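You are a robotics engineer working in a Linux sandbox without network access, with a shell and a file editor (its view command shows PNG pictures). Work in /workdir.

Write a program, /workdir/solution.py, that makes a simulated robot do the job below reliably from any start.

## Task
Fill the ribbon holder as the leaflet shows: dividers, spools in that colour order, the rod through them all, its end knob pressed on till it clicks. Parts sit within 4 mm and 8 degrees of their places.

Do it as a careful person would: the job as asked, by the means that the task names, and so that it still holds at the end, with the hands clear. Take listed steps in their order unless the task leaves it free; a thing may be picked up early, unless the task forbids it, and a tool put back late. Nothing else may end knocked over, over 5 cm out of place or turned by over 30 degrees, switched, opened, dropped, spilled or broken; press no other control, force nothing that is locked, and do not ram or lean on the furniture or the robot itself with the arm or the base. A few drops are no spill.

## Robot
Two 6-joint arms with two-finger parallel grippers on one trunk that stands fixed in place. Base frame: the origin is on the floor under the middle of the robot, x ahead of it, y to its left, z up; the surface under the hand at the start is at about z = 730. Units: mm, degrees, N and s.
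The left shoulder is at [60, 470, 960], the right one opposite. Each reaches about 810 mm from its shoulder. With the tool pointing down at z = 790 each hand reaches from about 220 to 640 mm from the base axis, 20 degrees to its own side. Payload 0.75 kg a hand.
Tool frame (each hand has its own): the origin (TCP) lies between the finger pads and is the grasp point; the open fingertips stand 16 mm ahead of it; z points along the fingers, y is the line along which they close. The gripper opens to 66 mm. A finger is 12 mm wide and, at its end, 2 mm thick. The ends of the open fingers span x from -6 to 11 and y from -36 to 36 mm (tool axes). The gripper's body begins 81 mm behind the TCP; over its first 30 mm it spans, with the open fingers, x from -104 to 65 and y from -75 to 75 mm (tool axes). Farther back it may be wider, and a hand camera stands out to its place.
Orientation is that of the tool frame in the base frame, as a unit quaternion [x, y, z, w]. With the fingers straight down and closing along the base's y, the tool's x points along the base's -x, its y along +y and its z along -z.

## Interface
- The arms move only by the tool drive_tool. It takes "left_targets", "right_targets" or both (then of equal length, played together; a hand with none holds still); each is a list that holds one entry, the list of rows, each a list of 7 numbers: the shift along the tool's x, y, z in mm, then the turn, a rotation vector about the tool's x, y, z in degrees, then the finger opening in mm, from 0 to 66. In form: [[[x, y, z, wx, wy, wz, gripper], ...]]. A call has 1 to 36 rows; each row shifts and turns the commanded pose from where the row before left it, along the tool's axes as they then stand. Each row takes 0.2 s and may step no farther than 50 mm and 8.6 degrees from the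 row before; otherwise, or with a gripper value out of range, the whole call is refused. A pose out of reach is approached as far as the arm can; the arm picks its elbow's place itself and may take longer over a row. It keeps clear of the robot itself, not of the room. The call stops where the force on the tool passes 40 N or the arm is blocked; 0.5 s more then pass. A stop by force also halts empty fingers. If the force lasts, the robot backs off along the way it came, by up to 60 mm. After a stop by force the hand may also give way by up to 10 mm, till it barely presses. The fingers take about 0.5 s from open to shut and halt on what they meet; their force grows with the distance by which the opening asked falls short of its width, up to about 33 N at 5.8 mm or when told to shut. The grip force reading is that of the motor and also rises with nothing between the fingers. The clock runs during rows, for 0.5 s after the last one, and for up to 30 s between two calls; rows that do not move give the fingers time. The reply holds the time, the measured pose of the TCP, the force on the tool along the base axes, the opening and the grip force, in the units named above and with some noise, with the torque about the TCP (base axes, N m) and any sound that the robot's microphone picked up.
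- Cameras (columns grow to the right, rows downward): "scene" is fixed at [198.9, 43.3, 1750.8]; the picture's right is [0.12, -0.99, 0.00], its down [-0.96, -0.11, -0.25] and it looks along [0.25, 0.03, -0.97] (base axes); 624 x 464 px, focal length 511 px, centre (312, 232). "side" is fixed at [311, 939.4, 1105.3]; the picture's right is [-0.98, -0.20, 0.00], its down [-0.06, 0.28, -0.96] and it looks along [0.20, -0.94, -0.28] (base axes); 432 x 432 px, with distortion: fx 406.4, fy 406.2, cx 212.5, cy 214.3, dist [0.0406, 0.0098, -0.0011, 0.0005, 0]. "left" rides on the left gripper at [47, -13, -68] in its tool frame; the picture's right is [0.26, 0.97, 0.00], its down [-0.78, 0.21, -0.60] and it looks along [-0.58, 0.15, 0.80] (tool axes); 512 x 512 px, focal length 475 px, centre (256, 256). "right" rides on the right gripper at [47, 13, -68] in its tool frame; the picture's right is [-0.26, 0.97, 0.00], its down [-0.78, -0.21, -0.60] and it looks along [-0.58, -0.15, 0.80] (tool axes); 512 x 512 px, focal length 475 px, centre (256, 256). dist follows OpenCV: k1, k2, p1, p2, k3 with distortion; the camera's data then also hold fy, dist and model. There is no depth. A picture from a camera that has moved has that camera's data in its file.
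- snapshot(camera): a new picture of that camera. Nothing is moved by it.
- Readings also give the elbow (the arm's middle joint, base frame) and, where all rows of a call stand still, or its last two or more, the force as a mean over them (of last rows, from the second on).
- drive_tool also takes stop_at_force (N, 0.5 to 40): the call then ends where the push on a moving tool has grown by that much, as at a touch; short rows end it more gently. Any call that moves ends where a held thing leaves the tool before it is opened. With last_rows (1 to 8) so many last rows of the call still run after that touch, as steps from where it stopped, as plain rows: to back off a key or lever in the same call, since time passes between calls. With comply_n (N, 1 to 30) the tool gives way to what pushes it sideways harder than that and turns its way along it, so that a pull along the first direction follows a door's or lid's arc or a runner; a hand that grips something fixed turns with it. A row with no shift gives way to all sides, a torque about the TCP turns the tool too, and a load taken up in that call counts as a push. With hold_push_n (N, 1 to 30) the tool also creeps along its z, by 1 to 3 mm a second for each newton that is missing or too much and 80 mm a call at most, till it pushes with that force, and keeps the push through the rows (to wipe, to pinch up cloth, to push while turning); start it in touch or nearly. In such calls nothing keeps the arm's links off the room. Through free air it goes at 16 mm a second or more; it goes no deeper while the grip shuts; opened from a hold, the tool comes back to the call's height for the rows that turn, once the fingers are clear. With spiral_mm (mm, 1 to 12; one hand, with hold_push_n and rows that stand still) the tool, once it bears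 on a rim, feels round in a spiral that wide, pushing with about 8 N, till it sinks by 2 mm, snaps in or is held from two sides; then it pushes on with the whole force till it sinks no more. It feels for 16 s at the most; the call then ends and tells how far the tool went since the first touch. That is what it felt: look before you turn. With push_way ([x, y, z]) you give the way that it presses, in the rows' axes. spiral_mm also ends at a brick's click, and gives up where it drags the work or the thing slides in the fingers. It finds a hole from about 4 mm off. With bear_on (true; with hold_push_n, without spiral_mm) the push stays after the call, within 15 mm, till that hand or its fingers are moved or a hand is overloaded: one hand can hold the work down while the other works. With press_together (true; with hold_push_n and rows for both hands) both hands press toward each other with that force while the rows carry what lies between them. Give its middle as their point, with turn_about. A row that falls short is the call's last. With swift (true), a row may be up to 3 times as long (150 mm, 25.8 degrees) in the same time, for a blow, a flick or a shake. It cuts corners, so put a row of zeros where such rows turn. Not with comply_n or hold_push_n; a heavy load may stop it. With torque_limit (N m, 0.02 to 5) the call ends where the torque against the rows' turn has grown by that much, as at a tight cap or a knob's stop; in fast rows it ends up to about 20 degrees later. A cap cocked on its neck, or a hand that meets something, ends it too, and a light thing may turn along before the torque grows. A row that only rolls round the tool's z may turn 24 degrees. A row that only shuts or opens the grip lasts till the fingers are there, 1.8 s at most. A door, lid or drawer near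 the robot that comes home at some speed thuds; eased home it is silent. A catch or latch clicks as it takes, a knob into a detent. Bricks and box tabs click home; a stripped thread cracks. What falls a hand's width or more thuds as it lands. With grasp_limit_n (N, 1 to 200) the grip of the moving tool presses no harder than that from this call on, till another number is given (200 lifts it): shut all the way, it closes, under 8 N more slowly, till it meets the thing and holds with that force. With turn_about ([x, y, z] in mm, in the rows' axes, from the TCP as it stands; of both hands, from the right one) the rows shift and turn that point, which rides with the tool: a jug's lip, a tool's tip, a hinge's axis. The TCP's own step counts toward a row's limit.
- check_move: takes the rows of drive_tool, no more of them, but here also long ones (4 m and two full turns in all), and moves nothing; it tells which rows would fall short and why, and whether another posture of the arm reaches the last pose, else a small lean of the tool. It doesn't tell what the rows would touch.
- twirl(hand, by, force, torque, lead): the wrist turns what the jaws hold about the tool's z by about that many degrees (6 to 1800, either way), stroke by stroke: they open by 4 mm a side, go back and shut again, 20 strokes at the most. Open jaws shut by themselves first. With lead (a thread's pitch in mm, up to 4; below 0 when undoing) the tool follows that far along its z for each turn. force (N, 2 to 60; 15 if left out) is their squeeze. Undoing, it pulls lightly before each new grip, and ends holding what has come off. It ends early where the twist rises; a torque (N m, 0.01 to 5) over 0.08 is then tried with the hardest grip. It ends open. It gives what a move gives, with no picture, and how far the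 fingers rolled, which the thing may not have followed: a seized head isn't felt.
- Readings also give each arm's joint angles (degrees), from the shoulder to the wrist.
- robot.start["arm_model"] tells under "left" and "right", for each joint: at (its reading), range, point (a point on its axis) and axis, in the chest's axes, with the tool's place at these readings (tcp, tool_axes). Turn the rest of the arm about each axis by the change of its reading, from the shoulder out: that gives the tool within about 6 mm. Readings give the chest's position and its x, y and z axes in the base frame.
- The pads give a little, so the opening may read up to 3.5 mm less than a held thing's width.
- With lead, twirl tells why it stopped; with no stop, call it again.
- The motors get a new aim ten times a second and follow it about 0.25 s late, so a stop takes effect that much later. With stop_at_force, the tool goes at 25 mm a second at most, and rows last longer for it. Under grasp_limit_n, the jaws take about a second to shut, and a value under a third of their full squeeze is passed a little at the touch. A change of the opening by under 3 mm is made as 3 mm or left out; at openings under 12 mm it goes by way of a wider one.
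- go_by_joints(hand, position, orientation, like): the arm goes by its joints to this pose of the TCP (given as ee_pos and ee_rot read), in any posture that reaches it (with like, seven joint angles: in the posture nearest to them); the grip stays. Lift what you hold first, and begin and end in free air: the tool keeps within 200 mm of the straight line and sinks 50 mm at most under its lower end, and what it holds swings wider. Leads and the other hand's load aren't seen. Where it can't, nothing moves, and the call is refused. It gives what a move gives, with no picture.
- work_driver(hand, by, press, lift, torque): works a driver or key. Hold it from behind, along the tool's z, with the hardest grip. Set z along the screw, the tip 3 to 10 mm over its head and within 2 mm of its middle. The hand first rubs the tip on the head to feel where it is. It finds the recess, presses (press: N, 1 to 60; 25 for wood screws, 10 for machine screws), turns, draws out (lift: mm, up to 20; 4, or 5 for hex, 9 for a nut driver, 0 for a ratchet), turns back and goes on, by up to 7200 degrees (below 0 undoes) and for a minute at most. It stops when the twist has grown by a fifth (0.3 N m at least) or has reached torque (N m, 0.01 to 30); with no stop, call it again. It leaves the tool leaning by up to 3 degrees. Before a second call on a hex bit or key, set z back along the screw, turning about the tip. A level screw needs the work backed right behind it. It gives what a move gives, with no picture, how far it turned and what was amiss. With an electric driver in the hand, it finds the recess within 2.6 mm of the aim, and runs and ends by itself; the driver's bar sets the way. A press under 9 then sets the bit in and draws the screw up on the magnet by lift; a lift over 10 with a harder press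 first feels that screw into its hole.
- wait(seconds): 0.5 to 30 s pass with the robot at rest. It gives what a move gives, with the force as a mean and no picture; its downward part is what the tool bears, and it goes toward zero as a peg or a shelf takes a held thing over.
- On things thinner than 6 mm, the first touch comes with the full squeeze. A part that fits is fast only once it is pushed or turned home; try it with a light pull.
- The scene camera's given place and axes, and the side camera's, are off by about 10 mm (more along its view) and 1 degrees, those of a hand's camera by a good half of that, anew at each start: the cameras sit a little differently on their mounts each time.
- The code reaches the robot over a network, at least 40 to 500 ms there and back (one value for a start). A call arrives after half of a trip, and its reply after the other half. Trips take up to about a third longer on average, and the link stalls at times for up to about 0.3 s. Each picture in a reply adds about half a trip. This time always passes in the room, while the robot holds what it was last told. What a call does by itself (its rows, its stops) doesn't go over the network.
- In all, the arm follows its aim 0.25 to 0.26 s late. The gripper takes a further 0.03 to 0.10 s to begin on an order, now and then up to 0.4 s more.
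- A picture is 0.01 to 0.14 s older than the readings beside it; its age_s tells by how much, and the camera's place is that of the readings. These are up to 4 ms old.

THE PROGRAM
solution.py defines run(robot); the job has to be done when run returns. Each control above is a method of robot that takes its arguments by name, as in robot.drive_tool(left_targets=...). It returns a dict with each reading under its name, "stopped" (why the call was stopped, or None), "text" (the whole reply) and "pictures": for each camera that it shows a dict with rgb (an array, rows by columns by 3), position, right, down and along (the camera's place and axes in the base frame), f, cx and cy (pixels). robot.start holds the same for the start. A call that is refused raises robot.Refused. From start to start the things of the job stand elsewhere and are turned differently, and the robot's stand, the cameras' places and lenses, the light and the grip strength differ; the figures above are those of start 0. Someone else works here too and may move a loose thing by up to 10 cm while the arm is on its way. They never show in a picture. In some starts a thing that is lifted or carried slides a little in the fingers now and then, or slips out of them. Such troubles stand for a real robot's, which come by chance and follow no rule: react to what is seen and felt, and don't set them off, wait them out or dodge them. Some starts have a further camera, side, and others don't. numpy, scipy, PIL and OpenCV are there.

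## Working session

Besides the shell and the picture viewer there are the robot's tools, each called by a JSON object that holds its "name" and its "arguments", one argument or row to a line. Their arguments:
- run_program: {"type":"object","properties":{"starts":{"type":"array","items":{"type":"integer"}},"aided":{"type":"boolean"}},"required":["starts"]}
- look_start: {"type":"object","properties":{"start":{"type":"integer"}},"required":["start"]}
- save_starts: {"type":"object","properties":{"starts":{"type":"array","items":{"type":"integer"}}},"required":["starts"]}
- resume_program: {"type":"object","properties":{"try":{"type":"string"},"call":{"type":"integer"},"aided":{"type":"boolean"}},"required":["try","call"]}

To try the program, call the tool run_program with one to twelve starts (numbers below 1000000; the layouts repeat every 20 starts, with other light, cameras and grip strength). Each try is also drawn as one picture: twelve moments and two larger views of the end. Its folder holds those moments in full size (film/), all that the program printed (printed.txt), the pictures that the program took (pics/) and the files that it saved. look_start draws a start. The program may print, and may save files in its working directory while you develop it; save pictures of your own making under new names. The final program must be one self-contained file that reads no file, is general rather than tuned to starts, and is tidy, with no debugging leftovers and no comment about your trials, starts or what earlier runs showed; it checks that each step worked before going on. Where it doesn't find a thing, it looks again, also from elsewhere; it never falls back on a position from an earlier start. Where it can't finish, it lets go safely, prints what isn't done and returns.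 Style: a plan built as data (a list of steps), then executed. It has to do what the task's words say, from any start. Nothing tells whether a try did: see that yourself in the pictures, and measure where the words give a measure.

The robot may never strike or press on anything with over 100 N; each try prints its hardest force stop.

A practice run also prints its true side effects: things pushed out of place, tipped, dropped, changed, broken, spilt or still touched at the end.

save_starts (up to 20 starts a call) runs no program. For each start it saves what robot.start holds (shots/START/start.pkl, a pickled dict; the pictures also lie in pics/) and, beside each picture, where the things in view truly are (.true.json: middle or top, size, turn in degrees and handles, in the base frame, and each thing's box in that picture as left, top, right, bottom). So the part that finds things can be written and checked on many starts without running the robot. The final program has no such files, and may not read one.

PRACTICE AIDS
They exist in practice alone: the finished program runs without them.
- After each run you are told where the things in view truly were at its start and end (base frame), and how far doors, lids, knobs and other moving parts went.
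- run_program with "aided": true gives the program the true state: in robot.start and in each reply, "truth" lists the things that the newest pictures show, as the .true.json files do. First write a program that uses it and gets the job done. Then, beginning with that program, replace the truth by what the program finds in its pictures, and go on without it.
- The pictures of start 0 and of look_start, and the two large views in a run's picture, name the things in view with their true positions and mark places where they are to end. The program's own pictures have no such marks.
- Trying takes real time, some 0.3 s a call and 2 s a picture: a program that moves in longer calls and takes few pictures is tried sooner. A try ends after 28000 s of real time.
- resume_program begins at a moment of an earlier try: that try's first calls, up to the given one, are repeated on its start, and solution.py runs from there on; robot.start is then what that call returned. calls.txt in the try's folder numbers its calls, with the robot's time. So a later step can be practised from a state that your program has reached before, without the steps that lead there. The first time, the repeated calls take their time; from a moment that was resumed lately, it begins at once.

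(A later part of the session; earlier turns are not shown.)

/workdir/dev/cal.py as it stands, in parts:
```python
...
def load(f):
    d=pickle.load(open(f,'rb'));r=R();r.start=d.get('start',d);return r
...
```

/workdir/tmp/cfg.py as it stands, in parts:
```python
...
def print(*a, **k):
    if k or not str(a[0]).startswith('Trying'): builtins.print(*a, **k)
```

```bash
cd /workdir; cat src/6_job.py
```

```text
# ------------------------------------------------------------------ the job

DIVIDER_SEATS = [shift(0, y, HOLDER_FLOOR) for y in GROOVES]
SPOOL_SEATS = {colour: shift(0, y, HOLDER_FLOOR + SPOOL_RADIUS) for colour, y in zip(COLOUR_ORDER, BAYS)}
HEAD_SEAT = shift(0, HOLDER_END, HOLE_HEIGHT)
NIPPING = [pinch(shift(z=SPOOL_RADIUS - 6), 18, lean, 0) for lean in LEANS]
POKE = turn(y=35) @ DOWN @ shift(x=5, z=-FINGER_END)  # the tool with the corner of its fingertips on a face that looks along z
PULSES = (15, 18, 21, 24, 27, 30, 34, 38)  # N


def spiral(radius, count):
    """Aims that spread evenly from the middle of a disc outwards."""
    return ((r * np.cos(a), r * np.sin(a)) for r, a in zip(np.linspace(0, radius, count), np.arange(count) * 2.4 + 1.57))


class Job(Handler):
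    """The steps of the job. Seats are poses in the holder's frame."""

    clicked = False

    def get_ready(self):
        for arm in self.arms:
            arm.settle()
            arm.calibrate()
        self.find_board()
        for arm, point in ((self.left, (-30, 0, 0)), (self.right, (-50, -200, 0))):
            self.view(arm, np.array(point, float), 280)

    def recover(self):
        """After trouble, find out anew where everything is, and empty the hands."""
        if self.overhead is not None:
            self.survey()
        self.empty_hands()

    def offset(self, arm, seat):
        """How the held part lies from a seat."""
        return twist(inv(self.holder.pose @ seat) @ arm.tool @ arm.hold, np.eye(4))

    def watch(self, arm):
        """Look, and make sure that the holder, as far as it shows, is where it is thought to be."""
        self.look(arm)
        if self.holder.seen > 30 and self.holder.support < 0.5:
            raise Trouble("the holder is not where it was expected")

    def sits(self, part, seat):
        """Whether a divider or a spool, as last seen, is in its seat."""
        if part.pose is None:
            return False
        off = inv(self.holder.pose @ seat) @ part.pose
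        square = abs(off[1, 1]) > 0.99 and (part.shape is SPOOL or off[2, 2] > 0.99)
        return square and norm(off[:3, 3]) < (7 if part.shape is SPOOL else 3.5)

    def check_seated(self, arm, part, seat):
        part.pose, part.rides_on = self.holder.pose @ seat, self.holder.name
        part.doubt = np.r_[0.5, 0.3, 0.3, 0.3, 0.3, 0.3] if part.shape is DIVIDER else np.r_[1.5, 1.5, 0.3, 0.3, 0, 1.5]
        arm.opening = 66
        view = self.vantage(arm, part.pose[:3, 3] + (0, 0, 10), 150)
        if view is not None:
            arm.move((view, FAST))
        self.confirm(arm, part, (0.7, 0.4, 2, 0.5, 2, 0.5) if part.shape is DIVIDER else (2, 2, 2, 0.5, 0, 2))
        say('SEATED', part.name, P(inv(self.holder.pose @ seat) @ part.pose), 'holder', P(self.holder.pose))  #dev
        if not self.sits(part, seat):
            part.rides_on = None
            raise Trouble(f"the {part.name} does not sit in its place")

    def slot_divider(self, number):
        divider = self.dividers[number]
        seat, mouth = DIVIDER_SEATS[number], shift(0, GROOVES[number], HOLDER_SIDE)
        if self.sits(divider, seat):
            divider.rides_on = self.holder.name
            return
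        arm = self.fetch(divider, self.holder.pose @ seat, self.arms)

        def over(x, y, z):
            return self.holder.pose @ mouth @ shift(x, y, z) @ inv(arm.hold)

        arm.travel(over(0, 0, 9))
        trim = np.zeros(2)
        for aim in ((0, 0), (0, 0), (-1, 0), (1, 0), (-0.5, 0.6), (-0.5, -0.6), (-1.8, 0), (1.8, 0)):
            self.watch(arm)
            say('  over', self.offset(arm, mouth), 'hold', twist(arm.hold, arm.grasped))  #dev
            arm.move((over(*aim - trim, 4), 6), (over(*aim - trim, -3.5), 3), free=False)
            landed = self.offset(arm, mouth)
            say('  PECK', aim, landed, arm.force)  #dev
            if landed[2] < -1 and self.lower(arm, self.holder.pose @ mouth @ shift(*landed[:2], -6), 1) < 1.5:
                break
            trim += 0.4 * (landed[:2] - aim)
            arm.move((shift(z=7 - self.offset(arm, mouth)[2]) @ arm.tool, 5))
        else:
            raise Trouble(f"the {divider.name} did not enter its grooves")
        self.lower(arm, self.holder.pose @ seat @ shift(*self.offset(arm, seat)[:2]), 1)
        self.release(arm, 16)
        self.check_seated(arm, divider, seat)

    def lay_spool(self, colour):
        spool, seat = self.spools[colour], SPOOL_SEATS[colour]
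        if self.sits(spool, seat):
            spool.rides_on = self.holder.name
            return
        arm = self.fetch(spool, self.holder.pose @ seat, self.arms)

        def over(height):
            return self.holder.pose @ seat @ shift(z=height) @ inv(arm.hold)

        def sinks_to(height):
            self.watch(arm)
            say('  over', self.offset(arm, seat), 'hold', twist(arm.hold, arm.grasped))  #dev
            arm.move((over(height + 12), 5), (over(height), 5), free=False)
            return self.offset(arm, seat)[2] < height + 4

        arm.travel(over(54))
        for _ in range(3):
            if sinks_to(36) and sinks_to(8):
                break
            arm.move((shift(z=54 - self.offset(arm, seat)[2]) @ arm.tool, 8))
        else:
            raise Trouble(f"the {spool.name} did not enter its bay")
        self.seat_spool(arm, seat)

    def seat_spool(self, arm, seat):
        """Let the held spool down in the middle of its bay, as far as the fingers keep clear of the rim."""
        spool = arm.held
        tips = carry(seat @ inv(arm.hold), [finger_corner(0, 1, 0, near, 0) for near in (0, 1)])
        rim = HOLDER_TOP if abs(seat[1, 3]) > GROOVES[0] else HOLDER_FLOOR + DIVIDER_HEIGHT + 0.5
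        lowest = max(rim - tips[:, 2].min(), -0.5)
        self.creep(arm, seat, lambda: inv(arm.hold), (0, 0), (max(lowest, 2), max(lowest, 2), lowest))
        self.release(arm, arm.width + 5)
        self.check_seated(arm, spool, seat)

    def centre_spools(self):
        """Look at the spools from close by, and set any that stands at one side of its bay in the middle."""
        if not self.clicked:
            for colour in COLOUR_ORDER:
                self.lay_spool(colour)
        middle = carry(self.holder.pose, (0, 0, HOLE_HEIGHT))
        arm = self.nearest(middle)
        arm.opening = 66
        self.view(arm, middle, 180)
        self.look(arm, self.spools.values(), (2, 2, 0.5, 0.3, 0, 1.5))
        say('INSPECT', *[P(inv(self.holder.pose @ seat) @ self.spools[colour].pose)[:3] for colour, seat in SPOOL_SEATS.items() if self.spools[colour].pose is not None], np.array([part.support for part in self.parts]) * 100)  #dev
        for colour, spool in self.spools.items():
            if spool.support < 0.5 or not self.sits(spool, SPOOL_SEATS[colour]):
                self.check_seated(arm, spool, SPOOL_SEATS[colour])
        for _, colour in itertools.product(range(3), COLOUR_ORDER):
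            spool, seat = self.spools[colour], SPOOL_SEATS[colour]
            x, y, _ = (inv(self.holder.pose @ seat) @ spool.pose)[:3, 3]
            if abs(y) > 1.6:
                say('NIP', colour, '%.1f %.1f' % (x, y))  #dev
                self.nip(spool, seat, x, y)

    def nip(self, spool, seat, x, y):
        """Take a spool that stands so far from its seat by its top, and seat it anew."""
        arm, grip = max(itertools.product(self.arms, NIPPING),
                        key=lambda pair: min(pair[0].comfort(self.holder.pose @ seat @ pair[1].tool), EASY_ELBOW))
        self.make_way(arm)
        arm.opening = grip.width + 6
        arm.settle()
        arm.travel(self.holder.pose @ seat @ shift(x, y, 20) @ grip.tool)
        out = self.creep(arm, seat, lambda: grip.tool, (x, 0.7 * y), (12, 9, 6, 3, 0))
        if out < 3:
            arm.grip(0)
        say('  gap', arm.gap)  #dev
        if arm.pinches(grip.width):
            arm.held, arm.width = spool, grip.width
            arm.hold = arm.grasped = inv(shift(z=out) @ grip.tool)
            self.seat_spool(arm, seat)
        else:
            arm.grip(grip.width + 6)
            arm.move((shift(z=25) @ arm.tool, 7))
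            self.check_seated(arm, spool, seat)

    def take_head(self):
        """Take the rod by its head with the left hand, where it sticks in the holder."""
        pose = self.rod.pose
        upright = max((pose @ likeness for likeness in LIKENESSES[ROD]), key=lambda pose: pose[2, 2])
        grip = max(FITTING[ROD], key=lambda grip: min(self.left.comfort(upright @ grip.tool), EASY_ELBOW))
        self.grasp(self.rod, Hold(self.left, grip, upright, 50, 0, 0), upright[:3, :3] @ (0, 20, 25))

    def rod_along(self, out, aim=(0, 0)):
        """The left tool's pose with the rod so far from home, and its tip off the axis by the aim."""
        inside = ROD_TIP - out
        sway = (shift(aim[0], 0, aim[1]) if inside < 30 else
                turn(x=-np.degrees(aim[1] / inside), z=np.degrees(aim[0] / inside)))
        return self.holder.pose @ HEAD_SEAT @ sway @ shift(y=out) @ inv(self.left.hold)

    def thread_rod(self):
        arm, rod = self.left, self.rod
        if rod.pose is not None and self.in_holder(carry(rod.pose, (0, 25 - ROD_TIP, 0)), carry(rod.pose, (0, -ROD_TIP, 0))):
            self.make_way(arm)
            self.take_head()
        else:
            self.fetch(rod, self.holder.pose @ HEAD_SEAT, [arm])
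            arm.travel(shift(z=15) @ self.rod_along(ROD_TIP + 20))
            self.watch(arm)
            arm.move((self.rod_along(ROD_TIP + 8), 6))
        try:
            self.feed_rod()
        except Trouble:
            if arm.held:
                arm.move((self.rod_along(self.offset(arm, HEAD_SEAT)[1] + 5), 4), (self.rod_along(ROD_TIP + 20), 8), free=False)
            raise
        self.release(arm, arm.width + 14)
        rod.pose, rod.doubt = self.holder.pose @ HEAD_SEAT, np.r_[0.5, 1.5, 0.5, 0.3, 0, 0.3]
        self.confirm(arm, rod, 2 * rod.doubt)
        say('SEATED rod', P(inv(self.holder.pose @ HEAD_SEAT) @ rod.pose))  #dev
        if norm((inv(self.holder.pose @ HEAD_SEAT) @ rod.pose)[:3, 3]) > 5:
            raise Trouble("the rod is not home")
        rod.rides_on = self.holder.name

    def in_holder(self, *points):
        """Whether any of these points lies in the bore that runs through the holder and the spools."""
        x, y, z = carry(inv(self.holder.pose @ HEAD_SEAT), points).T
        return ((np.hypot(x, z) < 9) & (y < 2) & (y > -ROD_TIP)).any()

    def feed_rod(self):
        """Push the held rod home in short steps; where it catches, feel round for the next hole."""
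        arm, aims = self.left, spiral(4, 24)
        self.watch(arm)
        aim, out, stood = next(aims), self.offset(arm, HEAD_SEAT)[1], self.holder.pose
        while out > 1:
            before, target = out, max(out - 9, -1)
            arm.move((self.rod_along(target, aim), 4), free=False)
            self.watch(arm)
            out = self.offset(arm, HEAD_SEAT)[1]
            say('  FEED %.1f' % target, np.array(aim), self.offset(arm, HEAD_SEAT), 'tip', carry(inv(self.holder.pose @ HEAD_SEAT) @ arm.tool @ arm.hold, [(0, -ROD_TIP, 0)])[0], arm.force, 'holder', P(self.holder.pose)[[0, 1, 5]], 'hold', twist(arm.hold, arm.grasped))  #dev
            if before - out < 0.5 * (before - target):
                if out < 3.5:
                    return
                aim = next(aims, None)
                if aim is None or norm((self.holder.pose - stood)[:3, 3]) > 12:
                    raise Trouble("the rod does not go through")
                arm.move((self.rod_along(out + 4, aim), 4), free=False)
                out = self.offset(arm, HEAD_SEAT)[1]

    def end_seat(self, arm):
        """The frame on a hand's end of the holder: z points out along the rod, x is spun to suit the arm."""
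        side = 1 if arm is self.left else -1
        seats = [shift(0, side * HOLDER_END, HOLE_HEIGHT) @ turn(x=-90 * side) @ turn(z=-side * (90 + spin))
                 for spin in (0, 10, 20, 30)]
        return max(seats, key=lambda seat: min(arm.comfort(self.holder.pose @ seat @ shift(z=15) @ POKE), 70))

    def creep(self, arm, seat, tool, aim, outs):
        """Bring a tool pose along a seat's axis through these distances, correcting its sideways miss at each."""
        trim = np.zeros(2)
        for number, out in enumerate(outs):
            if number % 2 == 0:
                self.watch(arm)
            arm.move((self.holder.pose @ seat @ shift(*aim - trim, out) @ tool(), 3), free=False)
            reached = (inv(self.holder.pose @ seat) @ arm.tool @ inv(tool()))[:3, 3]
            say('  creep %.1f' % out, np.array(aim), reached, 'trim', trim, arm.force)  #dev
            trim += 0.7 * (reached[:2] - aim)
        return reached[2]

    def face_end(self, arm, part):
        """Bring the open hand before the rod's head or the knob, and make sure that it is there."""
        approach = self.holder.pose @ self.end_seat(arm) @ shift(z=KNOB_HEIGHT + 25) @ POKE
        arm.opening = 66
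        if norm(twist(approach, arm.tool)[:3]) > 45:
            arm.travel(shift(z=20) @ approach)
            self.watch(arm)
        arm.move((approach, 8))
        self.confirm(arm, part, (0.7, 3, 0.7, 1, 0, 1))

    def touch_end(self, arm, part, gap):
        """Set the fingertips, a little apart, on the rod's head or the knob, and push that to within this gap."""
        self.face_end(arm, part)
        seat = self.end_seat(arm)
        out = (inv(self.holder.pose @ seat) @ part.pose)[2, 3]
        arm.grip(12)
        self.creep(arm, seat, lambda: POKE, (0, 0), KNOB_HEIGHT + np.r_[out + np.arange(13, 3, -3), min(out, gap) + 0.5])

    def knob_on_rod(self):
        """Whether the knob, as last seen, is on the rod's tip."""
        if self.knob.pose is None:
            return False
        off = inv(self.holder.pose @ self.end_seat(self.right)) @ self.knob.pose
        return norm(off[:2, 3]) < 4 and off[2, 2] > 0.95 and abs(off[2, 3]) < 12

    def fit_knob(self):
        """Press knob and rod together in the grips that put them on or, at a second go, with the fingertips."""
        try:
            if not self.knob_on_rod():
                self.start_knob()
                checkpoint(self, 'started')  #dev
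                self.clicked = self.press() and self.withstands_pull()
            elif not self.clicked:
                self.touch_end(self.left, self.rod, 0.5)
                self.touch_end(self.right, self.knob, KNOB_LIP)
                self.clicked = self.press()
        finally:
            self.leave_ends()
        self.knob.pose = self.holder.pose @ self.end_seat(self.right) @ shift(z=2)
        self.knob.rides_on, self.knob.doubt = self.holder.name, np.r_[0.5, 1, 0.5, 0.5, 0, 0.5]
        self.face_end(self.right, self.knob)
        say('SEATED knob', P(inv(self.holder.pose @ self.end_seat(self.right)) @ self.knob.pose), self.knob.seen, self.knob.support, 'holder', P(self.holder.pose))  #dev
        if not self.clicked:
            raise Trouble("the knob did not click home")

    def leave_ends(self):
        """Let go of the rod and of the knob on it, and draw the hands back along the rod."""
        for arm in self.arms:
            if arm.held and arm.held.rides_on:
                arm.held.pose, arm.held = arm.tool @ arm.hold, None
                arm.grip(arm.width + 14)
        for arm in self.arms:
            seat = self.holder.pose @ self.end_seat(arm)
            if norm(arm.tool[:3, 3] - seat[:3, 3]) < 50:
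                arm.move((shift(*25 * seat[:3, 2]) @ arm.tool, 5), free=False)

    def start_knob(self):
        """Slip the knob over the rod's tip, while the left hand keeps the rod home."""
        left, right, seat = self.left, self.right, self.end_seat(self.right)

        def along(out):
            return self.holder.pose @ seat @ shift(z=out) @ inv(right.hold)

        self.clicked = False
        self.fetch(self.knob, self.holder.pose @ seat, [right])
        right.travel(shift(z=25) @ along(50))
        self.watch(right)
        right.move((along(30), 8))
        self.take_head()
        checkpoint(self, 'both')  #dev
        for aim in spiral(2.6, 12):
            left.move((self.rod_along(-1), 3), free=False)
            backing = left.tool
            out = self.creep(right, seat, lambda: inv(right.hold), aim, (26, 23, 20, 17, 14.5, KNOB_LIP))
            left.take(right.reply)
            out -= twist(backing, left.tool)[:3] @ self.holder.pose[:3, 1]
            say('  KNOB', np.array(aim), 'out %.1f' % out, twist(left.tool, backing))  #dev
            if out < 9:
                self.knob.rides_on = self.holder.name
                return
            right.move((along(29), 4), free=False)
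        raise Trouble("the knob does not go onto the rod")

    def press(self):
        """Press the hands toward each other along the rod, in ever harder pulses; tells whether the knob clicked."""
        axis = self.holder.pose[:3, 1]
        self.push([arm.tool for arm in self.arms], [2, 4, 4])
        anchors = [arm.tool for arm in self.arms]
        for force in PULSES:
            ramp = np.linspace(3, force, force // 10 + 2).tolist()
            clicked = "snap" in self.push(anchors, ramp[1:] + 3 * [force] + ramp[::-1])
            drifts = np.array([twist(arm.tool, anchor)[:3] for arm, anchor in zip(self.arms, anchors)])
            say('  PRESS', force, clicked, *[twist(arm.tool, anchor) for arm, anchor in zip(self.arms, anchors)], 'closed %.1f' % ((drifts[1] - drifts[0]) @ axis), self.left.force, self.right.force)  #dev
            if clicked or norm(drifts, axis=1).max() > 6:
                break
        return clicked

    def withstands_pull(self):
        """Whether the hands, holding rod and knob, stay together under a light pull."""
        anchors = [arm.tool for arm in self.arms]
        self.push(anchors, [0, -1, -2, -2])
        left, right = (twist(arm.tool, anchor)[:3] @ self.holder.pose[:3, 1] for arm, anchor in zip(self.arms, anchors))
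        say('  PULL %.1f' % (left - right))  #dev
        self.push(anchors, [0, 1, 2])
        return left - right < 2

    def push(self, poses, forces):
        """Let both hands press inward along the rod with these forces, a row each; returns what was heard.

        Sounds between two calls are not reported, so a pulse has to begin and end within one.
        """
        axis = self.holder.pose[:3, 1]
        rows = [[], []]
        for force in forces:
            steps = [arm.rows([arm.pressing(pose, way * force * axis)]) for arm, pose, way in zip(self.arms, poses, (-1, 1))]
            for own, step in zip(rows, steps):
                own += step + [[0] * 6 + step[-1][6:]] * (max(map(len, steps)) - len(step))
        reply = self.robot.drive_tool(left_targets=rows[:1], right_targets=rows[1:])
        for arm in self.arms:
            arm.take(reply)
            if reply["stopped"]:
                arm.settle()
        return str(reply.get("heard", ""))

    def stand_clear(self):
        self.empty_hands()
        for arm in self.arms:
            self.park(arm)


Step = namedtuple("Step", "text action arguments")
PLAN = [
    Step("find the board and the parts", Job.get_ready, ()),
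    *(Step(f"slot divider {number + 1} into its grooves", Job.slot_divider, (number,)) for number in range(len(GROOVES))),
    *(Step(f"lay the {colour} spool in its bay", Job.lay_spool, (colour,)) for colour in COLOUR_ORDER),
    Step("centre the spools in their bays", Job.centre_spools, ()),
    Step("push the rod through from the left", Job.thread_rod, ()),
    Step("press the knob on till it clicks", Job.fit_knob, ()),
    Step("check that the spools are still centred", Job.centre_spools, ()),
    Step("take the hands clear", Job.stand_clear, ()),
]
ATTEMPTS = 6


def carry_out(job, step):
    """Try a step, taking stock anew after each failure; tells whether it worked."""
    for attempt in range(ATTEMPTS):
        try:
            if attempt:
                job.recover()
            step.action(job, *step.arguments)
            checkpoint(job, step.action.__name__ + ''.join(map(str, step.arguments[:1])))  #dev
            return True
        except (Trouble, job.robot.Refused) as trouble:
            print(f"Trying to {step.text}: {trouble}.")
            say('TROUBLE', step.text, trouble)  #dev
    return False


def run(robot):
    job = Job(robot)
    for number, step in enumerate(PLAN):
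        if not carry_out(job, step):
            carry_out(job, PLAN[-1])
            print("Not done: " + "; ".join(step.text for step in PLAN[number:-1]) + ".")
            return
    print("The ribbon holder is filled.")
```

```bash
cd /workdir; for f in dev/b.sh dev/full.py dev/sum.sh dev/sum2.sh dev/inject.py tmp/cfg.py dev/res.sh dev/sub.py dev/v.py; do echo "=== $f"; cat $f; done; ls dev; ls runs | tail -12; cat dev/hooks.py 2>/dev/null | head -120
```

```text
=== dev/b.sh
#!/bin/bash
# b.sh experiment.py : dev build
cd /workdir; cat src/[1-9]_*.py dev/hooks.py "$@" > solution.py; python3 -m py_compile solution.py; date
=== dev/full.py

import traceback
def verdict(robot):
    r = robot.snapshot(camera='scene'); t = r.get('truth')
    if not t: return
    t = t['things'] if isinstance(t, dict) else t
    get = lambda n: np.array([x['centre'] for x in t if x['name'] == n]).reshape(-1, 3)
    d, s, rod, knob = get('divider'), get('ribbon spool'), get('spool rod'), get('end knob')
    if len(d) == 4 and len(rod) and len(knob):
        o = d.mean(0); u = (rod[0] - knob[0]) * [1, 1, 0]; u /= norm(u); R = np.array([np.cross(u, [0, 0, 1]), u, [0, 0, 1]])
        rel = lambda a: sorted(((a - o * [1, 1, 0]) @ R.T).tolist(), key=lambda p: -p[1])
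        dd = np.array(rel(d)) - [(0, y, 768.5) for y in GROOVES]
        ds = np.array(rel(s)) - [(0, y, 774.5) for y in BAYS] if len(s) == 5 else np.full((1, 3), 99.)
        say('VERDICT div %.1f spool %.1f' % (norm(dd, axis=1).max(), norm(ds, axis=1).max()), 'spool y', ds[:, 1], 'x', ds[:, 0], 'rod', np.array(rel(rod))[0], 'knob', np.array(rel(knob))[0], 'tilts', [x['tilt'] for x in t if x['name'] in ('divider', 'ribbon spool')])
    else: say('VERDICT incomplete', len(d), len(s), len(rod), len(knob))
_run = run
def run(robot):
    robot = Rec(robot)
    try: _run(robot); verdict(robot)
    except Exception: say(traceback.format_exc()); print('CRASH', traceback.format_exc()[-300:])
=== dev/sum.sh
#!/bin/bash
# sum.sh RUN : one short report for each start
cd /workdir
for d in $(ls -dv runs/$1_*); do f=$d/dev.txt
echo "== $d  pecks $(grep -c PECK $f) nips $(grep -c NIP $f) feeds $(grep -c FEED $f) knobtries $(grep -c ' KNOB' $f) press $(grep PRESS $f | awk '{printf "%s%s ",$4,($5=="True"?"!":"")}') pull $(grep PULL $f | awk '{printf "%s ",$4}') $(grep 'SEATED knob' $f | tail -1 | sed -E 's/.*holder/holder/')"
grep -E "TROUBLE|LOCATE|Error|VERDICT|heard: [^s]" $f | sed -E "s, tilts.*,," | cut -c1-170 | head -14
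done
=== dev/sum2.sh
#!/bin/bash
# sum2.sh RUN : what became of injected drops
cd /workdir
for d in $(ls -dv runs/$1_*); do echo "== $d"
grep -E "INJECT|TROUBLE|LOCATE|DRAG|FAILED|Error|VERDICT|heard: [^s]|route .* width (62|41|53|9) " $d/dev.txt | grep -v "slipped out" | sed -E "s/ t[0-9]+\]/]/; s/, tilts.*//; s/ spool y.*//; s/ tool \[.*//; s/TROUBLE .* (grooves|bay|left|clicks) the/T/; s/LOCATE ([a-z0-9 ]*) \[[^]]*\]/L \1/; s/ +/ /g; s/TEXT None//" | cut -c1-100 | tr '\n' ';' | cut -c1-${2:-2500}; echo
done
=== dev/inject.py

INJ = dict(rng=None, plan={})
_pick = Handler.pick
def pick(self, part, hold):
    plan = INJ['plan'].get(part.name)
    if not plan or plan.pop(0) is None: return _pick(self, part, hold)
    arm = hold.arm; h = INJ['rng'].uniform(*INJ['h'])
    self.make_way(arm)
    self.grasp(part, hold, 40 * retreat(hold.pose @ hold.grip.tool))
    part.rides_on = None
    side = INJ['rng'].normal(size=3) * [1, 1, 0] * h / 12
    arm.move((shift(*min(h, 20) * retreat(arm.tool)) @ arm.tool, 7), (shift(*h * retreat(arm.tool) + side) @ arm.tool, FAST), ease=False)
    say('INJECT', part.name, 'h %.0f' % h)
    arm.held = None; arm.opening = min(arm.width + 12, 66); arm.drive([arm.command])
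    arm.opening = 0; arm.held = part; arm.drive([arm.command])
Handler.pick = pick
def run(robot):
    robot = Rec(robot)
    rng = INJ['rng'] = np.random.default_rng(int(abs(robot.start['left_ee_pos'][0]) * 10) + SEED); INJ['h'] = HEIGHTS
    job = Job(robot)
    for part in job.parts:
        if rng.random() < SHARE[part.shape]: INJ['plan'][part.name] = [None, 1] if rng.random() < 0.35 and part.shape is DIVIDER else [1]
    try:
        failed = False
        for step in PLAN[:STEPS]:
            if failed and step.action not in (Job.slot_divider, Job.lay_spool): break
            if not carry_out(job, step):
                failed = True; say('FAILED', step.text); print('FAILED', step.text); carry_out(job, PLAN[-1])
        job.stand_clear(); verdict(robot)
    except Exception: say(traceback.format_exc()); print('CRASH', traceback.format_exc()[-300:])
=== tmp/cfg.py
SEED=0; HEIGHTS=(15,60); STEPS=99; SHARE={DIVIDER:0.7,SPOOL:0.5,ROD:1,KNOB:1}
import builtins
def print(*a, **k):
    if k or not str(a[0]).startswith('Trying'): builtins.print(*a, **k)
=== dev/res.sh
#!/bin/bash
# res.sh CHECKPOINT_PATH FIRST_STEP LAST_STEP [extra.py] : build a resume program
cd /workdir
cat > tmp/res.py <<EOT

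def run(robot):
    robot = Rec(robot)
    job = resume(robot, ['$1'])
    try:
        for step in PLAN[$2:$3]:
            if not carry_out(job, step): say('FAILED', step.text); break
        job.stand_clear(); verdict(robot)
    except Exception: say(traceback.format_exc()); print('CRASH', traceback.format_exc()[-300:])
EOT
dev/b.sh dev/full.py $4 tmp/res.py
=== dev/sub.py
def sub(f,a,b):
    f='/workdir/src/'+{1:'1_shapes',2:'2_vision',3:'3_arm',4:'4_bench',5:'5_handling',6:'6_job'}[f]+'.py'
    s=open(f).read(); assert s.count(a)==1,(f,s.count(a),a); open(f,'w').write(s.replace(a,b))
=== dev/v.py
import sys,glob,cv2,numpy as np,re
# v.py run cols scale [first last | list]
sys.path.insert(0,'/workdir/dev');from dbg import sheet
fs=sorted(glob.glob('/workdir/runs/'+sys.argv[1]+'/v*.jpg'),key=lambda f:int(re.findall(r'v(\d+)',f)[-1]));n=[int(re.findall(r'v(\d+)',f)[-1]) for f in fs]
sel=[]
for a in sys.argv[4:] or ['0-9999']:
    lo,hi=(a.split('-')*2)[:2];sel+=[f for f,k in zip(fs,n) if int(lo)<=k<=int(hi)]
sheet([cv2.imread(f) for f in sel],int(sys.argv[2]),sc=float(sys.argv[3]))
b.sh
base0.py
base1.py
body.py
bundle.py
bundle2.py
bundle3.py
cal.py
cal2.py
common.py
dbg.py
e1.py
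e10.py
e11.py
e12.py
e13.py
e14.py
e15.py
e16.py
e17.py
e18.py
e19.py
e2.py
e3.py
e4.py
e5.py
e6.py
e7.py
e8.py
e9.py
fing.py
flat.py
flat2.py
flat3.py
flat4.py
full.py
geo.py
held.py
held2.py
hooks.py
inject.py
j1.py
j2.py
j3.py
j4.py
j5.py
jl.py
kn1.py
kn2.py
knob.py
mont.py
par.json
par2.json
par3.json
plan.py
plan2.py
plan3.py
plan4.py
press_log.py
pull.py
reach.py
rel.py
res.sh
stiff.py
sub.py
sum.sh
sum2.sh
v.py
v0.py
zoom.py
039_start0
039_start1
039_start3
039_start4
039_start5
039_start6
040_start0
040_start1
040_start3
040_start4
040_start5
040_start6

# ---------------- dev hooks
import pickle, time, os
np.set_printoptions(suppress=True, linewidth=200, precision=1)
DEV = dict(n=0, calls=0, log=[], truth=None, t=0)
def say(*a):
    with open('dev.txt', 'a') as f: print('[c%d t%.0f]' % (DEV['calls'], DEV['t']), *a, file=f)
class Rec:
    def __init__(s, robot): s.r = robot; s.start = DEV['start'] = robot.start; s.Refused = robot.Refused
    def __getattr__(s, name):
        if name.startswith('__') or name == 'r': raise AttributeError(name)
        f = getattr(s.r, name)
        def call(**kw):
            r = f(**kw); DEV['calls'] += 1; DEV['t'] = r.get('clock', DEV['t'])
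            if name == 'snapshot': DEV['shot'] = r['pictures'][kw['camera']]
            if r.get('truth'): DEV['truth'] = r['truth']
            extra = [l for l in r['text'].split('\n') if not l.startswith(('left', 'right', 'chest', 'clock', 'stops so far'))]
            if name != 'snapshot' and (extra or r['stopped']): say('  TEXT', r['stopped'], extra)
            return r
        return call
    def __getstate__(s): return {}
def overlay(fits, label):
    p = fits[-1].picture; keep = p.camera
    im = (255 * (p.rgb[:, :, ::-1] / 255) ** .75).astype(np.uint8).copy()
    for fit in fits:
        p.camera = fit.camera
        if len(fit.points) >= 8:
            px = p.project(fit.points); off, w = p.find_edges(px, fit.normals, 3)
            for q, a, o in zip(px, w, off):
                cv2.circle(im, tuple((q * 16).astype(int)), 14, (255, 0, 0) if a < .2 else (0, 255, 0) if abs(o) < 1 else (0, 0, 255), -1, cv2.LINE_AA, 4)
    p.camera = keep
    if im.shape[0] == im.shape[1]: im = im[::-1, ::-1].copy()
    cv2.putText(im, label, (3, 18), 0, .65, (0, 255, 255), 2)
    cv2.imwrite('v%03d.jpg' % DEV['calls'], im, [1, 88])
_fit_init = Fit.__init__
FITS = []
def _fit(self, *a, **k): _fit_init(self, *a, **k); FITS.append(self)
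Fit.__init__ = _fit
_look = Bench.look
def look(self, arm, *a, **k):
    FITS.clear(); T0 = arm.tool; h0 = arm.hold; e0 = arm.errors.copy()
    try: return _look(self, arm, *a, **k)
    finally:
        if FITS:
            f = FITS[-1]; f = ([x for x in FITS if x.things[1:] and x.things[1].seen == self.holder.seen and x.things[1].support == self.holder.support] or [f])[-1]; held = [x for x in FITS[:-1] if len(x.things) == 1]; held = [x for x in held if x.things[0].pose is arm.hold] or held[:1]
            say('  look', arm.side[0], 'n%d sup%.2f' % (len(f.points), f.support), 'dtool', twist(arm.tool, T0),
                ' '.join('%s:%d/%.2f' % (t.name.replace('divider ', 'd').replace(' spool', ''), t.seen, t.support) for t in f.things if t.seen > 10),
                ('HELD %d/%.2f %s' % (held[0].things[0].seen, held[0].things[0].support, twist(arm.hold, h0))) if held and arm.held else '')
            overlay(held + [f], '%d %s' % (DEV['calls'], arm.side))
            if DEV.get('keep'): pickle.dump(dict(shot=DEV['shot'], side=arm.side, mount=arm.mount, gap=arm.gap, fits=[dict(camera=x.camera, things=[(t.name, t.pose, t.seen, t.support) for t in x.things]) for x in held + [f]]), open('k%03d.pkl' % DEV['calls'], 'wb'))
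Bench.look = look
def P(pose): return twist(pose, np.eye(4))
def things_of(b): return [b.holder] + b.parts
def checkpoint(bench, name):
    name += '2' * os.path.exists('cp_%s.pkl' % name); say('CHECKPOINT', name)
    th = things_of(bench)
    arms = [{k: (th.index(v) if k == 'held' and v is not None else v) for k, v in a.__dict__.items() if k not in ('robot', 'chain')} for a in bench.arms]
    plain = lambda d: {k: v for k, v in d.items() if isinstance(v, (np.ndarray, int, float, str, tuple, bool, type(None))) and not (isinstance(v, tuple) and v and isinstance(v[0], Arm))}
    pickle.dump(dict(start=DEV['start'], arms=arms, things=[plain(t.__dict__) for t in th], bench=plain(bench.__dict__), calls=DEV['calls']), open('cp_%s.pkl' % name, 'wb'))
def restore(robot, path):
    d = pickle.load(open(path, 'rb')); robot.start = DEV['start'] = d['start']; DEV['calls'] = d['calls']
    bench = Job(robot); th = things_of(bench)
    for a, x in zip(bench.arms, d['arms']):
        a.__dict__.update(x); a.held = None if x['held'] is None else th[x['held']]
    for t, x in zip(th, d['things']): t.__dict__.update(x)
    bench.__dict__.update(d['bench']); bench.holder.pose[2, 3] = MAT_TOP
    return bench

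def resume(robot, paths):
    """Pick the checkpoint whose joints match the present readings."""
    now = robot.start
    for path in paths:
        d = pickle.load(open('/workdir/runs/' + path, 'rb'))
        if all(abs(np.array(a['reply'][a['side'] + '_ee_pos']) - now[a['side'] + '_ee_pos']).max() < 3 for a in d['arms']):
            job = restore(robot, '/workdir/runs/' + path); DEV['t'] = now['clock']; say('RESUMED', path)
            for arm in job.arms: arm.take(now)
            return job
    raise SystemExit('no checkpoint')

_drive = Arm.drive
def drive(self, commands, **o):
    r = _drive(self, commands, **o)
    with open('joints.txt', 'a') as f: print(DEV['calls'], int(self.side == 'left'), *np.r_[self.command, self.joints, self.force, self.reply[self.side + '_torque'], self.chain.forward(self.joints)[1].ravel()].round(4), file=f)
    return r
Arm.drive = drive

_follow = Arm.follow
def follow(self, path, free=True):
    q0 = self.joints
    try: return _follow(self, path, free)
    finally:
        if path is not None:
            ways = np.zeros(6)
            for a, b in zip(path, path[1:]): ways = np.clip(ways + (b - a) / 0.08, -1, 1)
            with open('moves.txt', 'a') as f: print(DEV['calls'], int(self.side == 'left'), int(free), int(bool(self.held)), len(path), *np.r_[q0, path[-1], ways, self.command, self.joints, self.chain.forward(self.joints)[1].ravel()].round(4), file=f)
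Arm.follow = follow


_identify = identify
def identify(part, picture, point, screens):
    camera = picture.camera
    pickle.dump(dict(shot=DEV['shot'], covered=np.packbits(picture.covered), camera=camera, point=point, name=part.name, last=part.last_pose,
                     screens=[(t.name, t.pose) for t in screens], truth=DEV['truth']), open('id%03d.pkl' % DEV['calls'], 'wb'))
    found = _identify(part, picture, point, screens)
    overlay([Fit(picture, camera, [found.copy(doubt=np.zeros(6))], screens=screens)], 'ID %d %.2f' % (DEV['calls'], found.support))
    return found
```

```bash
cd /workdir; ls runs/*/id*.pkl | sed -E 's,/id.*,,' | uniq -c; python3 - <<'E'
import pickle,glob
d=pickle.load(open(sorted(glob.glob('/workdir/runs/040_start6/id*.pkl'))[0],'rb'))
print(d.keys(), d['name'], d['point'])
t=d['truth']; t=t['things'] if isinstance(t,dict) else t
for x in t[:30]: print({k:v for k,v in x.items() if k not in('box',)})
E
dev/sum2.sh 040 1500
```

```text
      1 runs/034_start50
      1 runs/034_start51
      8 runs/034_start53
      1 runs/036_start52
      1 runs/036_start60
      1 runs/037_start61
      1 runs/037_start66
     67 runs/040_start0
     53 runs/040_start1
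      7 runs/040_start3
     10 runs/040_start4
    103 runs/040_start5
     35 runs/040_start6
dict_keys(['shot', 'covered', 'camera', 'point', 'name', 'last', 'screens', 'truth']) divider 1 [  39.58591931 -189.39197476   15.        ]
{'name': 'ribbon spool', 'centre': [380.0, -75.0, 765.0], 'size': [53.0, 53.0, 18.0], 'yaw': 0.0, 'tilt': 90, 'foot_top_z': [739.0, 792.0]}
{'name': 'ribbon spool', 'centre': [380.0, -231.0, 765.0], 'size': [53.0, 53.0, 18.0], 'yaw': 0.0, 'tilt': 90, 'foot_top_z': [739.0, 792.0]}
{'name': 'ribbon spool', 'centre': [380.0, -179.0, 765.0], 'size': [53.0, 53.0, 18.0], 'yaw': 0.0, 'tilt': 90, 'foot_top_z': [739.0, 792.0]}
{'name': 'ribbon spool', 'centre': [380.0, -23.0, 765.0], 'size': [53.0, 53.0, 18.0], 'yaw': 0.0, 'tilt': 90, 'foot_top_z': [739.0, 792.0]}
{'name': 'ribbon spool', 'centre': [380.0, -127.0, 765.0], 'size': [53.0, 53.0, 18.0], 'yaw': 0.0, 'tilt': 90, 'foot_top_z': [739.0, 792.0]}
{'name': 'divider', 'centre': [527.0, -118.0, 759.0], 'size': [4.0, 62.0, 41.0], 'yaw': -90.0, 'tilt': 0, 'foot_top_z': [739.0, 780.0]}
{'name': 'divider', 'centre': [530.0, -158.0, 759.0], 'size': [4.0, 62.0, 41.0], 'yaw': -90.0, 'tilt': 0, 'foot_top_z': [739.0, 780.0]}
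{'name': 'divider', 'centre': [530.0, -198.0, 759.0], 'size': [4.0, 62.0, 41.0], 'yaw': -90.0, 'tilt': 0, 'foot_top_z': [739.0, 780.0]}
{'name': 'divider', 'centre': [530.0, -238.0, 759.0], 'size': [4.0, 62.0, 41.0], 'yaw': -90.0, 'tilt': 0, 'foot_top_z': [739.0, 780.0]}
{'name': 'spool rod', 'centre': [360.0, 274.0, 757.0], 'size': [22.0, 22.0, 182.0], 'yaw': -179.0, 'tilt': 90, 'foot_top_z': [746.0, 768.0]}
{'name': 'end knob', 'centre': [350.0, 47.0, 748.0], 'size': [22.0, 22.0, 18.0], 'yaw': 53.0, 'tilt': 0, 'foot_top_z': [739.0, 757.0]}
{'name': 'ribbon holder', 'centre': [490.0, 72.0, 767.0], 'size': [152.0, 72.0, 53.0], 'yaw': -90.0, 'tilt': 0, 'foot_top_z': [740.0, 793.0]}
{'name': 'ribbon work board', 'centre': [450.0, 72.0, 744.0], 'size': [720.0, 350.0, 29.0], 'yaw': -90.0, 'tilt': 0, 'foot_top_z': [730.0, 759.0]}
{'name': 'leaf pane', 'centre': [446.0, 558.0, 739.0], 'size': [64.0, 36.0, 19.0], 'yaw': 0.0, 'tilt': 0, 'foot_top_z': [730.0, 749.0]}
{'name': 'card mailer right inner wall', 'centre': [580.0, -132.0, 521.0], 'handles': [[580.0, -155.0, 521.0]], 'moves': 'turns', 'axis': [-1.0, 0.0, 0.0], 'pivot': [580.0, -101.0, 521.0], 'now': 0.0, 'shut_open': [90.0, 0.0]}
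{'name': 'leaf pane', 'centre': [444.0, 642.0, 739.0], 'size': [58.0, 37.0, 19.0], 'yaw': -94.0, 'tilt': 0, 'foot_top_z': [730.0, 749.0]}
== runs/040_start0
[c74] INJECT divider 2 h 45;[c81] L divider 2 [ 37.7 -229.6 -0. 0. 0. 180. ] 85 0.71 0.0;[c135] INJECT divider 3 h 33;[c146] T divider 3 is not where it was expected;[c151] L divider 3 [-179.1 -38.2 2. 90. 3.4 3.4] 139 0.85 0.0;[c151] route divider 3 left width 41 open 66 ease 70;[c178] route divider 3 left width 62 open 66 ease 50;[c205] L divider 3 [-204.8 -48.5 2.5 52.9 -43.2 -63.6] 154 0.59 1.5;[c207] L divider 3 [-203.2 -46.7 2. 76.8 -56.1 -56.1] 132 0.59 0.0;[c209] L divider 3 [-203.4 -45. 88.6 44.1 -35.8 -57.4] 0 0.00 1.5;[c212] L divider 3 [-203.4 -45. 88.6 44.1 -35.8 -57.4] 0 0.00 1.5;[c221] L divider 3 [ 49.3 -293.3 9.9 21.5 -34.3 -89.3] 73 0.67 1.5;[c224] L divider 3 [ 49.1 -296.5 19.4 11.1 -29.6 -90.7] 56 0.86 1.5;[c229] T divider 3 is not where it was expected;[c237] L divider 3 [-203.9 -45.1 2. 76.6 -56.4 -56.4] 126 0.61 0.0;[c240] L divider 3 [-203.2 -46.8 2. 76.8 -56. -56. ] 132 0.60 0.0;[c242] L divider 3 [ 49.1 -296.5 19.4 11.1 -29.6 -90.7] 0 0.00 1.5;[c245] L divider 3 [152.4 470. 7.5 35.7 61.7 25.1] 64 0.60 1.5;[c250] L divider 3 [ 50.9 -282.2 15.1 17.1 -32.6 -90. ] 46 0.57 1.5;[c252] L divider 3 [ 50.7 -293.3 21. 22.9 -38.6 -89.4] 77 0.63 1.5;[c256] L divider 3 [-255.5 -136.4 40.6 -13.1 -10.4 89.3] 88 0.92 1.5;[c256] route divider 3 left width 62 open 66 ease 50;[c263] T divider 3 is not where it was expected;[c270] L divider 3 [-203.2 -46.7 2. 76.8 -56.1 -56.1] 131 0.57 0.0;[c273] L divider 3 [-241.9 -58.3 -0. -0. -0. -90.2] 107 0.62 0.0;[c276] L divider

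== runs/040_start1
[c61] INJECT divider 2 h 46;[c70] L divider 2 [ 47.9 -230.8 15.8 0.1 -127.4 -126.9] 115 0.89 1.5;[c70] DRAG divider 2 left [40. 69.3 0. ] [ 47.9 -197.9 32.6 -31.3 -31.3 -86. ];[c86] L divider 2 [ 60.1 -205.7 20.7 -0.9 -138.3 -113.2] 115 0.79 1.5;[c86] route divider 2 left width 41 open 66 ease 49;[c100] T left arm was stopped: stopped in row 6 (left hand): the force on the tool passed its limit ;[c102] T left arm was stopped: stopped in row 6 (left hand): the force on the tool passed its limit ;[c110] L divider 2 [ 24.5 -168.5 17. -1.2 -133.4 -120.8] 120 0.86 1.5;[c115] L divider 4 [-174.7 -241.5 12.1 64.4 62.7 73.3] 144 0.60 1.5;[c117] L divider 4 [-173.3 -257.7 7.2 3.7 -1.7 89.3] 114 0.72 1.5;[c123] L red spool [-147.1 -106.3 27. 0. 0. -0.7] 222 0.94 0.0;[c128] L orange spool [-145.8 -262.6 27. 0. 0. -0.5] 140 0.94 0.0;[c131] L yellow spool [-146. -210.3 27. 0. 0. -0.8] 281 0.88 0.0;[c137] L green spool [-147.7 -54.3 27. 0. 0. -1.1] 240 0.95 0.0;[c142] L purple spool [-146.5 -158.9 27. 0. 0. -0. ] 166 0.90 0.0;[c147] L rod [-149. 277.2 22.6 -4.1 0.6 -2.4] 55 0.46 1.5;[c151] L rod [-132.3 272. 20. 0.4 0. 2.3] 41 0.07 1.5;[c154] L rod [-157.4 317.2 11. 2.8 0. 0.5] 94 0.79 0.0;[c156] L knob [-146.6 103.5 -0. 0. 0. -90. ] 51 0.88 0.0;[c156] DRAG divider 2 left [26. 15. 0.] [ 18.6 -148.3 33.6 0. -20. 0. ];[c168] L divider 2 [ 36.2 -166.3 12.5 -23.6 -115.3 -115. ] 106 0.88 1.5;[c168] DRAG divider 2 left [ 0. 55. 0.] [ 30.4 -146. 31.1 0. -20. 0. ];[c180] L divider 2 [ 35.9 -151.3 

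== runs/040_start3
[c31] INJECT divider 1 h 53;[c38] L divider 1 [ 42.8 -189.9 -0. 0. 0. 179.7] 105 0.72 0.0;[c99] INJECT divider 2 h 28;[c107] L divider 2 [ 43.4 -229.9 -0. 0. 0. -0.2] 111 0.89 0.0;[c157] INJECT divider 4 h 21;[c164] L divider 4 [ 38.4 -309.8 -0. 0. 0. 179.9] 109 0.90 0.0;[c196] INJECT red spool h 58;[c203] L red spool [ 154.1 -128.9 18. 0. 0. 177.6] 132 0.75 0.0;[c331] INJECT purple spool h 28;[c339] L purple spool [-109. -198.2 27. 0. 0. 0. ] 287 0.94 0.0;[c426] INJECT rod h 28;[c435] L rod [-131.2 279.5 18. 0.5 -0.8 0.4] 99 0.91 1.5;[c508] INJECT knob h 51;[c517] L knob [-90.1 -46.7 -0. 0. 0. 150. ] 53 0.85 0.0;[c573] VERDICT div 0.7 spool 2.4;

== runs/040_start4
[c136] INJECT divider 3 h 32;[c143] L divider 3 [ 38.6 -272.6 16.8 -0.7 -126.9 -127. ] 98 0.93 1.5;[c143] route divider 3 right width 41 open 66 ease 43;[c152] T divider 3 was not gripped;[c158] L divider 3 [ 39.3 -272.9 16.6 -1. -127. -126.2] 116 0.92 1.5;[c158] route divider 3 right width 62 open 66 ease 39;[c179] route divider 3 left width 62 open 66 ease 50;[c195] T divider 3 was not gripped;[c202] L divider 3 [-156.1 -146.4 2. 69.1 -69.6 -69.6] 139 0.83 0.0;[c202] route divider 3 left width 62 open 66 ease 50;[c215] T divider 3 was not gripped;[c220] L divider 3 [-155.9 -144. 2. 68.9 -69.9 -69.9] 136 0.93 0.0;[c220] route divider 3 left width 62 open 66 ease 50;[c234] T divider 3 was not gripped;[c242] L divider 3 [-156.4 -143. 2. 68.9 -69.8 -69.8] 142 0.89 0.0;[c242] route divider 3 left width 62 open 66 ease 50;[c265] T divider 3 was not gripped;[c265] FAILED slot divider 3 into its grooves;[c283] INJECT divider 4 h 45;[c290] L divider 3 [-156.5 -146. 3.5 -71.7 -70.7 67.3] 142 0.92 1.5;[c292] L divider 4 [ 47.1 -310.7 4.5 -40.6 0.4 174.7] 78 0.79 1.5;[c301] T divider 4 is not where it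 was expected;[c309] L divider 4 [ 45.4 -310.2 -0. 0. 0. 179.9] 92 0.88 0.0;[c436] INJECT yellow spool h 37;[c443] L yellow spool [-110.9 -251.7 27. 0. 0. 0.9] 199 0.86 0.0;[c524] T purple spool was not gripped;[c530] L purple spool [-110.2 -195.2 27. 0. 0. 7.1] 138 1.00 0.0;[c580] VERDICT div 155.9 spool 59.7;

== runs/040_start5
[c110] INJECT divider 2 h 24;[c118] L divider 2 [-179.4 -155. 5.9 73.3 45.1 55.2] 137 0.91 1.5;[c118] route divider 2 left width 62 open 66 ease 50;[c141] route divider 2 left width 62 open 66 ease 50;[c224] INJECT divider 3 h 53;[c233] L divider 3 [-180.5 -151.5 2.8 0.4 0.7 59.8] 106 0.92 1.5;[c274] INJECT divider 4 h 15;[c495] INJECT rod h 51;[c497]  ['heard: thud, thud'];[c504] L rod [-126.5 282.2 69.1 0. -0.5 -0.3] 0 0.00 1.5;[c506] L rod [-126.5 282.2 69.1 0. -0.5 -0.3] 0 0.00 1.5;[c512] L rod [-126.5 282.2 69.1 0. -0.5 -0.3] 0 0.00 1.5;[c515] L rod [-126.5 282.2 69.1 0. -0.5 -0.3] 0 0.00 1.5;[c518] L rod [ 247.4 -145.5 34.4 4.8 16.8 105.8] 33 0.53 1.5;[c520] L rod [ 222.5 -194.3 30.8 -29.1 19.3 -36.9] 40 0.56 1.5;[c526] L rod [-123.3 266.3 27. 39. 5.4 43.2] 70 0.00 1.5;[c528] L rod [-131.9 257.8 19.1 -2.3 -0.5 6.4] 91 0.18 1.5;[c535] L rod [-126.5 282.2 69.1 0. -0.5 -0.3] 0 0.00 1.5;[c538] L rod [-235.3 -221.7 25. -23.3 7.6 -176. ] 74 0.68 1.5;[c541] L rod [-126.5 282.2 69.1 0. -0.5 -0.3] 0 0.00 1.5;[c544] L rod [-126.5 282.2 69.1 0. -0.5 -0.3] 0 0.00 1.5;[c549] L rod [ 257.8 -218.3 31.8 7.1 4.6 10.6] 77 0.67 1.5;[c552] L rod [-126.5 282.2 69.1 0. -0.5 -0.3] 0 0.00 1.5;[c559] L rod [-126.5 282.2 69.1 0. -0.5 -0.3] 0 0.00 1.5;[c561] L rod [-243.1 -113.3 45.5 -19.7 -1.9 -5.7] 96 0.70 1.5;[c565] L rod [-126.5 282.2 69.1 0. -0.5 -0.3] 0 0.00 1.5;[c567] L rod [-126.5 282.2 69.1 0. -0.5 -0.3] 0 0.00 1.5;[c574] L rod [-42.8 5. 40.7 -46.3 18.3 -41.6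] 13 0.83 1.5;[c577] L rod [-

== runs/040_start6
[c27] INJECT divider 1 h 51;[c34] L divider 1 [ 37.9 -189.7 -0. 0. 0. 179.6] 103 0.77 0.0;[c86] INJECT divider 2 h 51;[c94] L divider 2 [ 42.2 -231.1 16.1 -0.2 -127. -127. ] 148 0.82 1.5;[c94] route divider 2 right width 62 open 66 ease 39;[c111] L divider 2 [ 30. -229.8 16.2 1.7 127.5 125.9] 141 0.75 1.5;[c111] DRAG divider 2 right [80. 0. 0.] [ 24.4 -209.5 34.6 0. -20. 0. ];[c122] L divider 2 [ 69.4 -224.6 15.4 -25.2 -114.2 -113.4] 102 0.67 1.5;[c125] L divider 2 [ 71. -222.9 11.6 -25. -114. -114.2] 128 0.90 1.5;[c125] T divider 2 lies so that no hand can take it;[c129] T divider 2 lies so that no hand can take it;[c130] T divider 2 lies so that no hand can take it;[c131] T divider 2 lies so that no hand can take it;[c131] FAILED slot divider 2 into its grooves;[c139] INJECT divider 3 h 17;[c287] INJECT yellow spool h 46;[c294] L yellow spool [ 276.9 -168.5 18. 0. 0. 2.1] 78 0.59 0.0;[c296] L yellow spool [-104.9 -224. 9. 0.1 127.3 127.3] 295 0.96 0.0;[c299] L purple spool [-107.4 -152.1 9. 87.8 23.5 23.5] 303 0.89 0.0;[c299] route yellow spool right width 53 open 66 ease 70;[c303] T yellow spool is not where it was expected;[c310] L yellow spool [ 247. -170.5 32.8 3.6 -1. 4.3] 92 0.60 1.5;[c312] L yellow spool [-104.8 -223.6 9. 80.9 -46.7 -46.7] 314 0.98 0.0;[c312] route yellow spool right width 53 open 66 ease 70;[c317] T yellow spool is not where it was expected;[c325] L yellow spool [ 228.9 -205.8 40.8 -5.4 22.8 -140.6] 102 0.54 1.5;[c329] L yellow spool [-106. -227.4 9
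```

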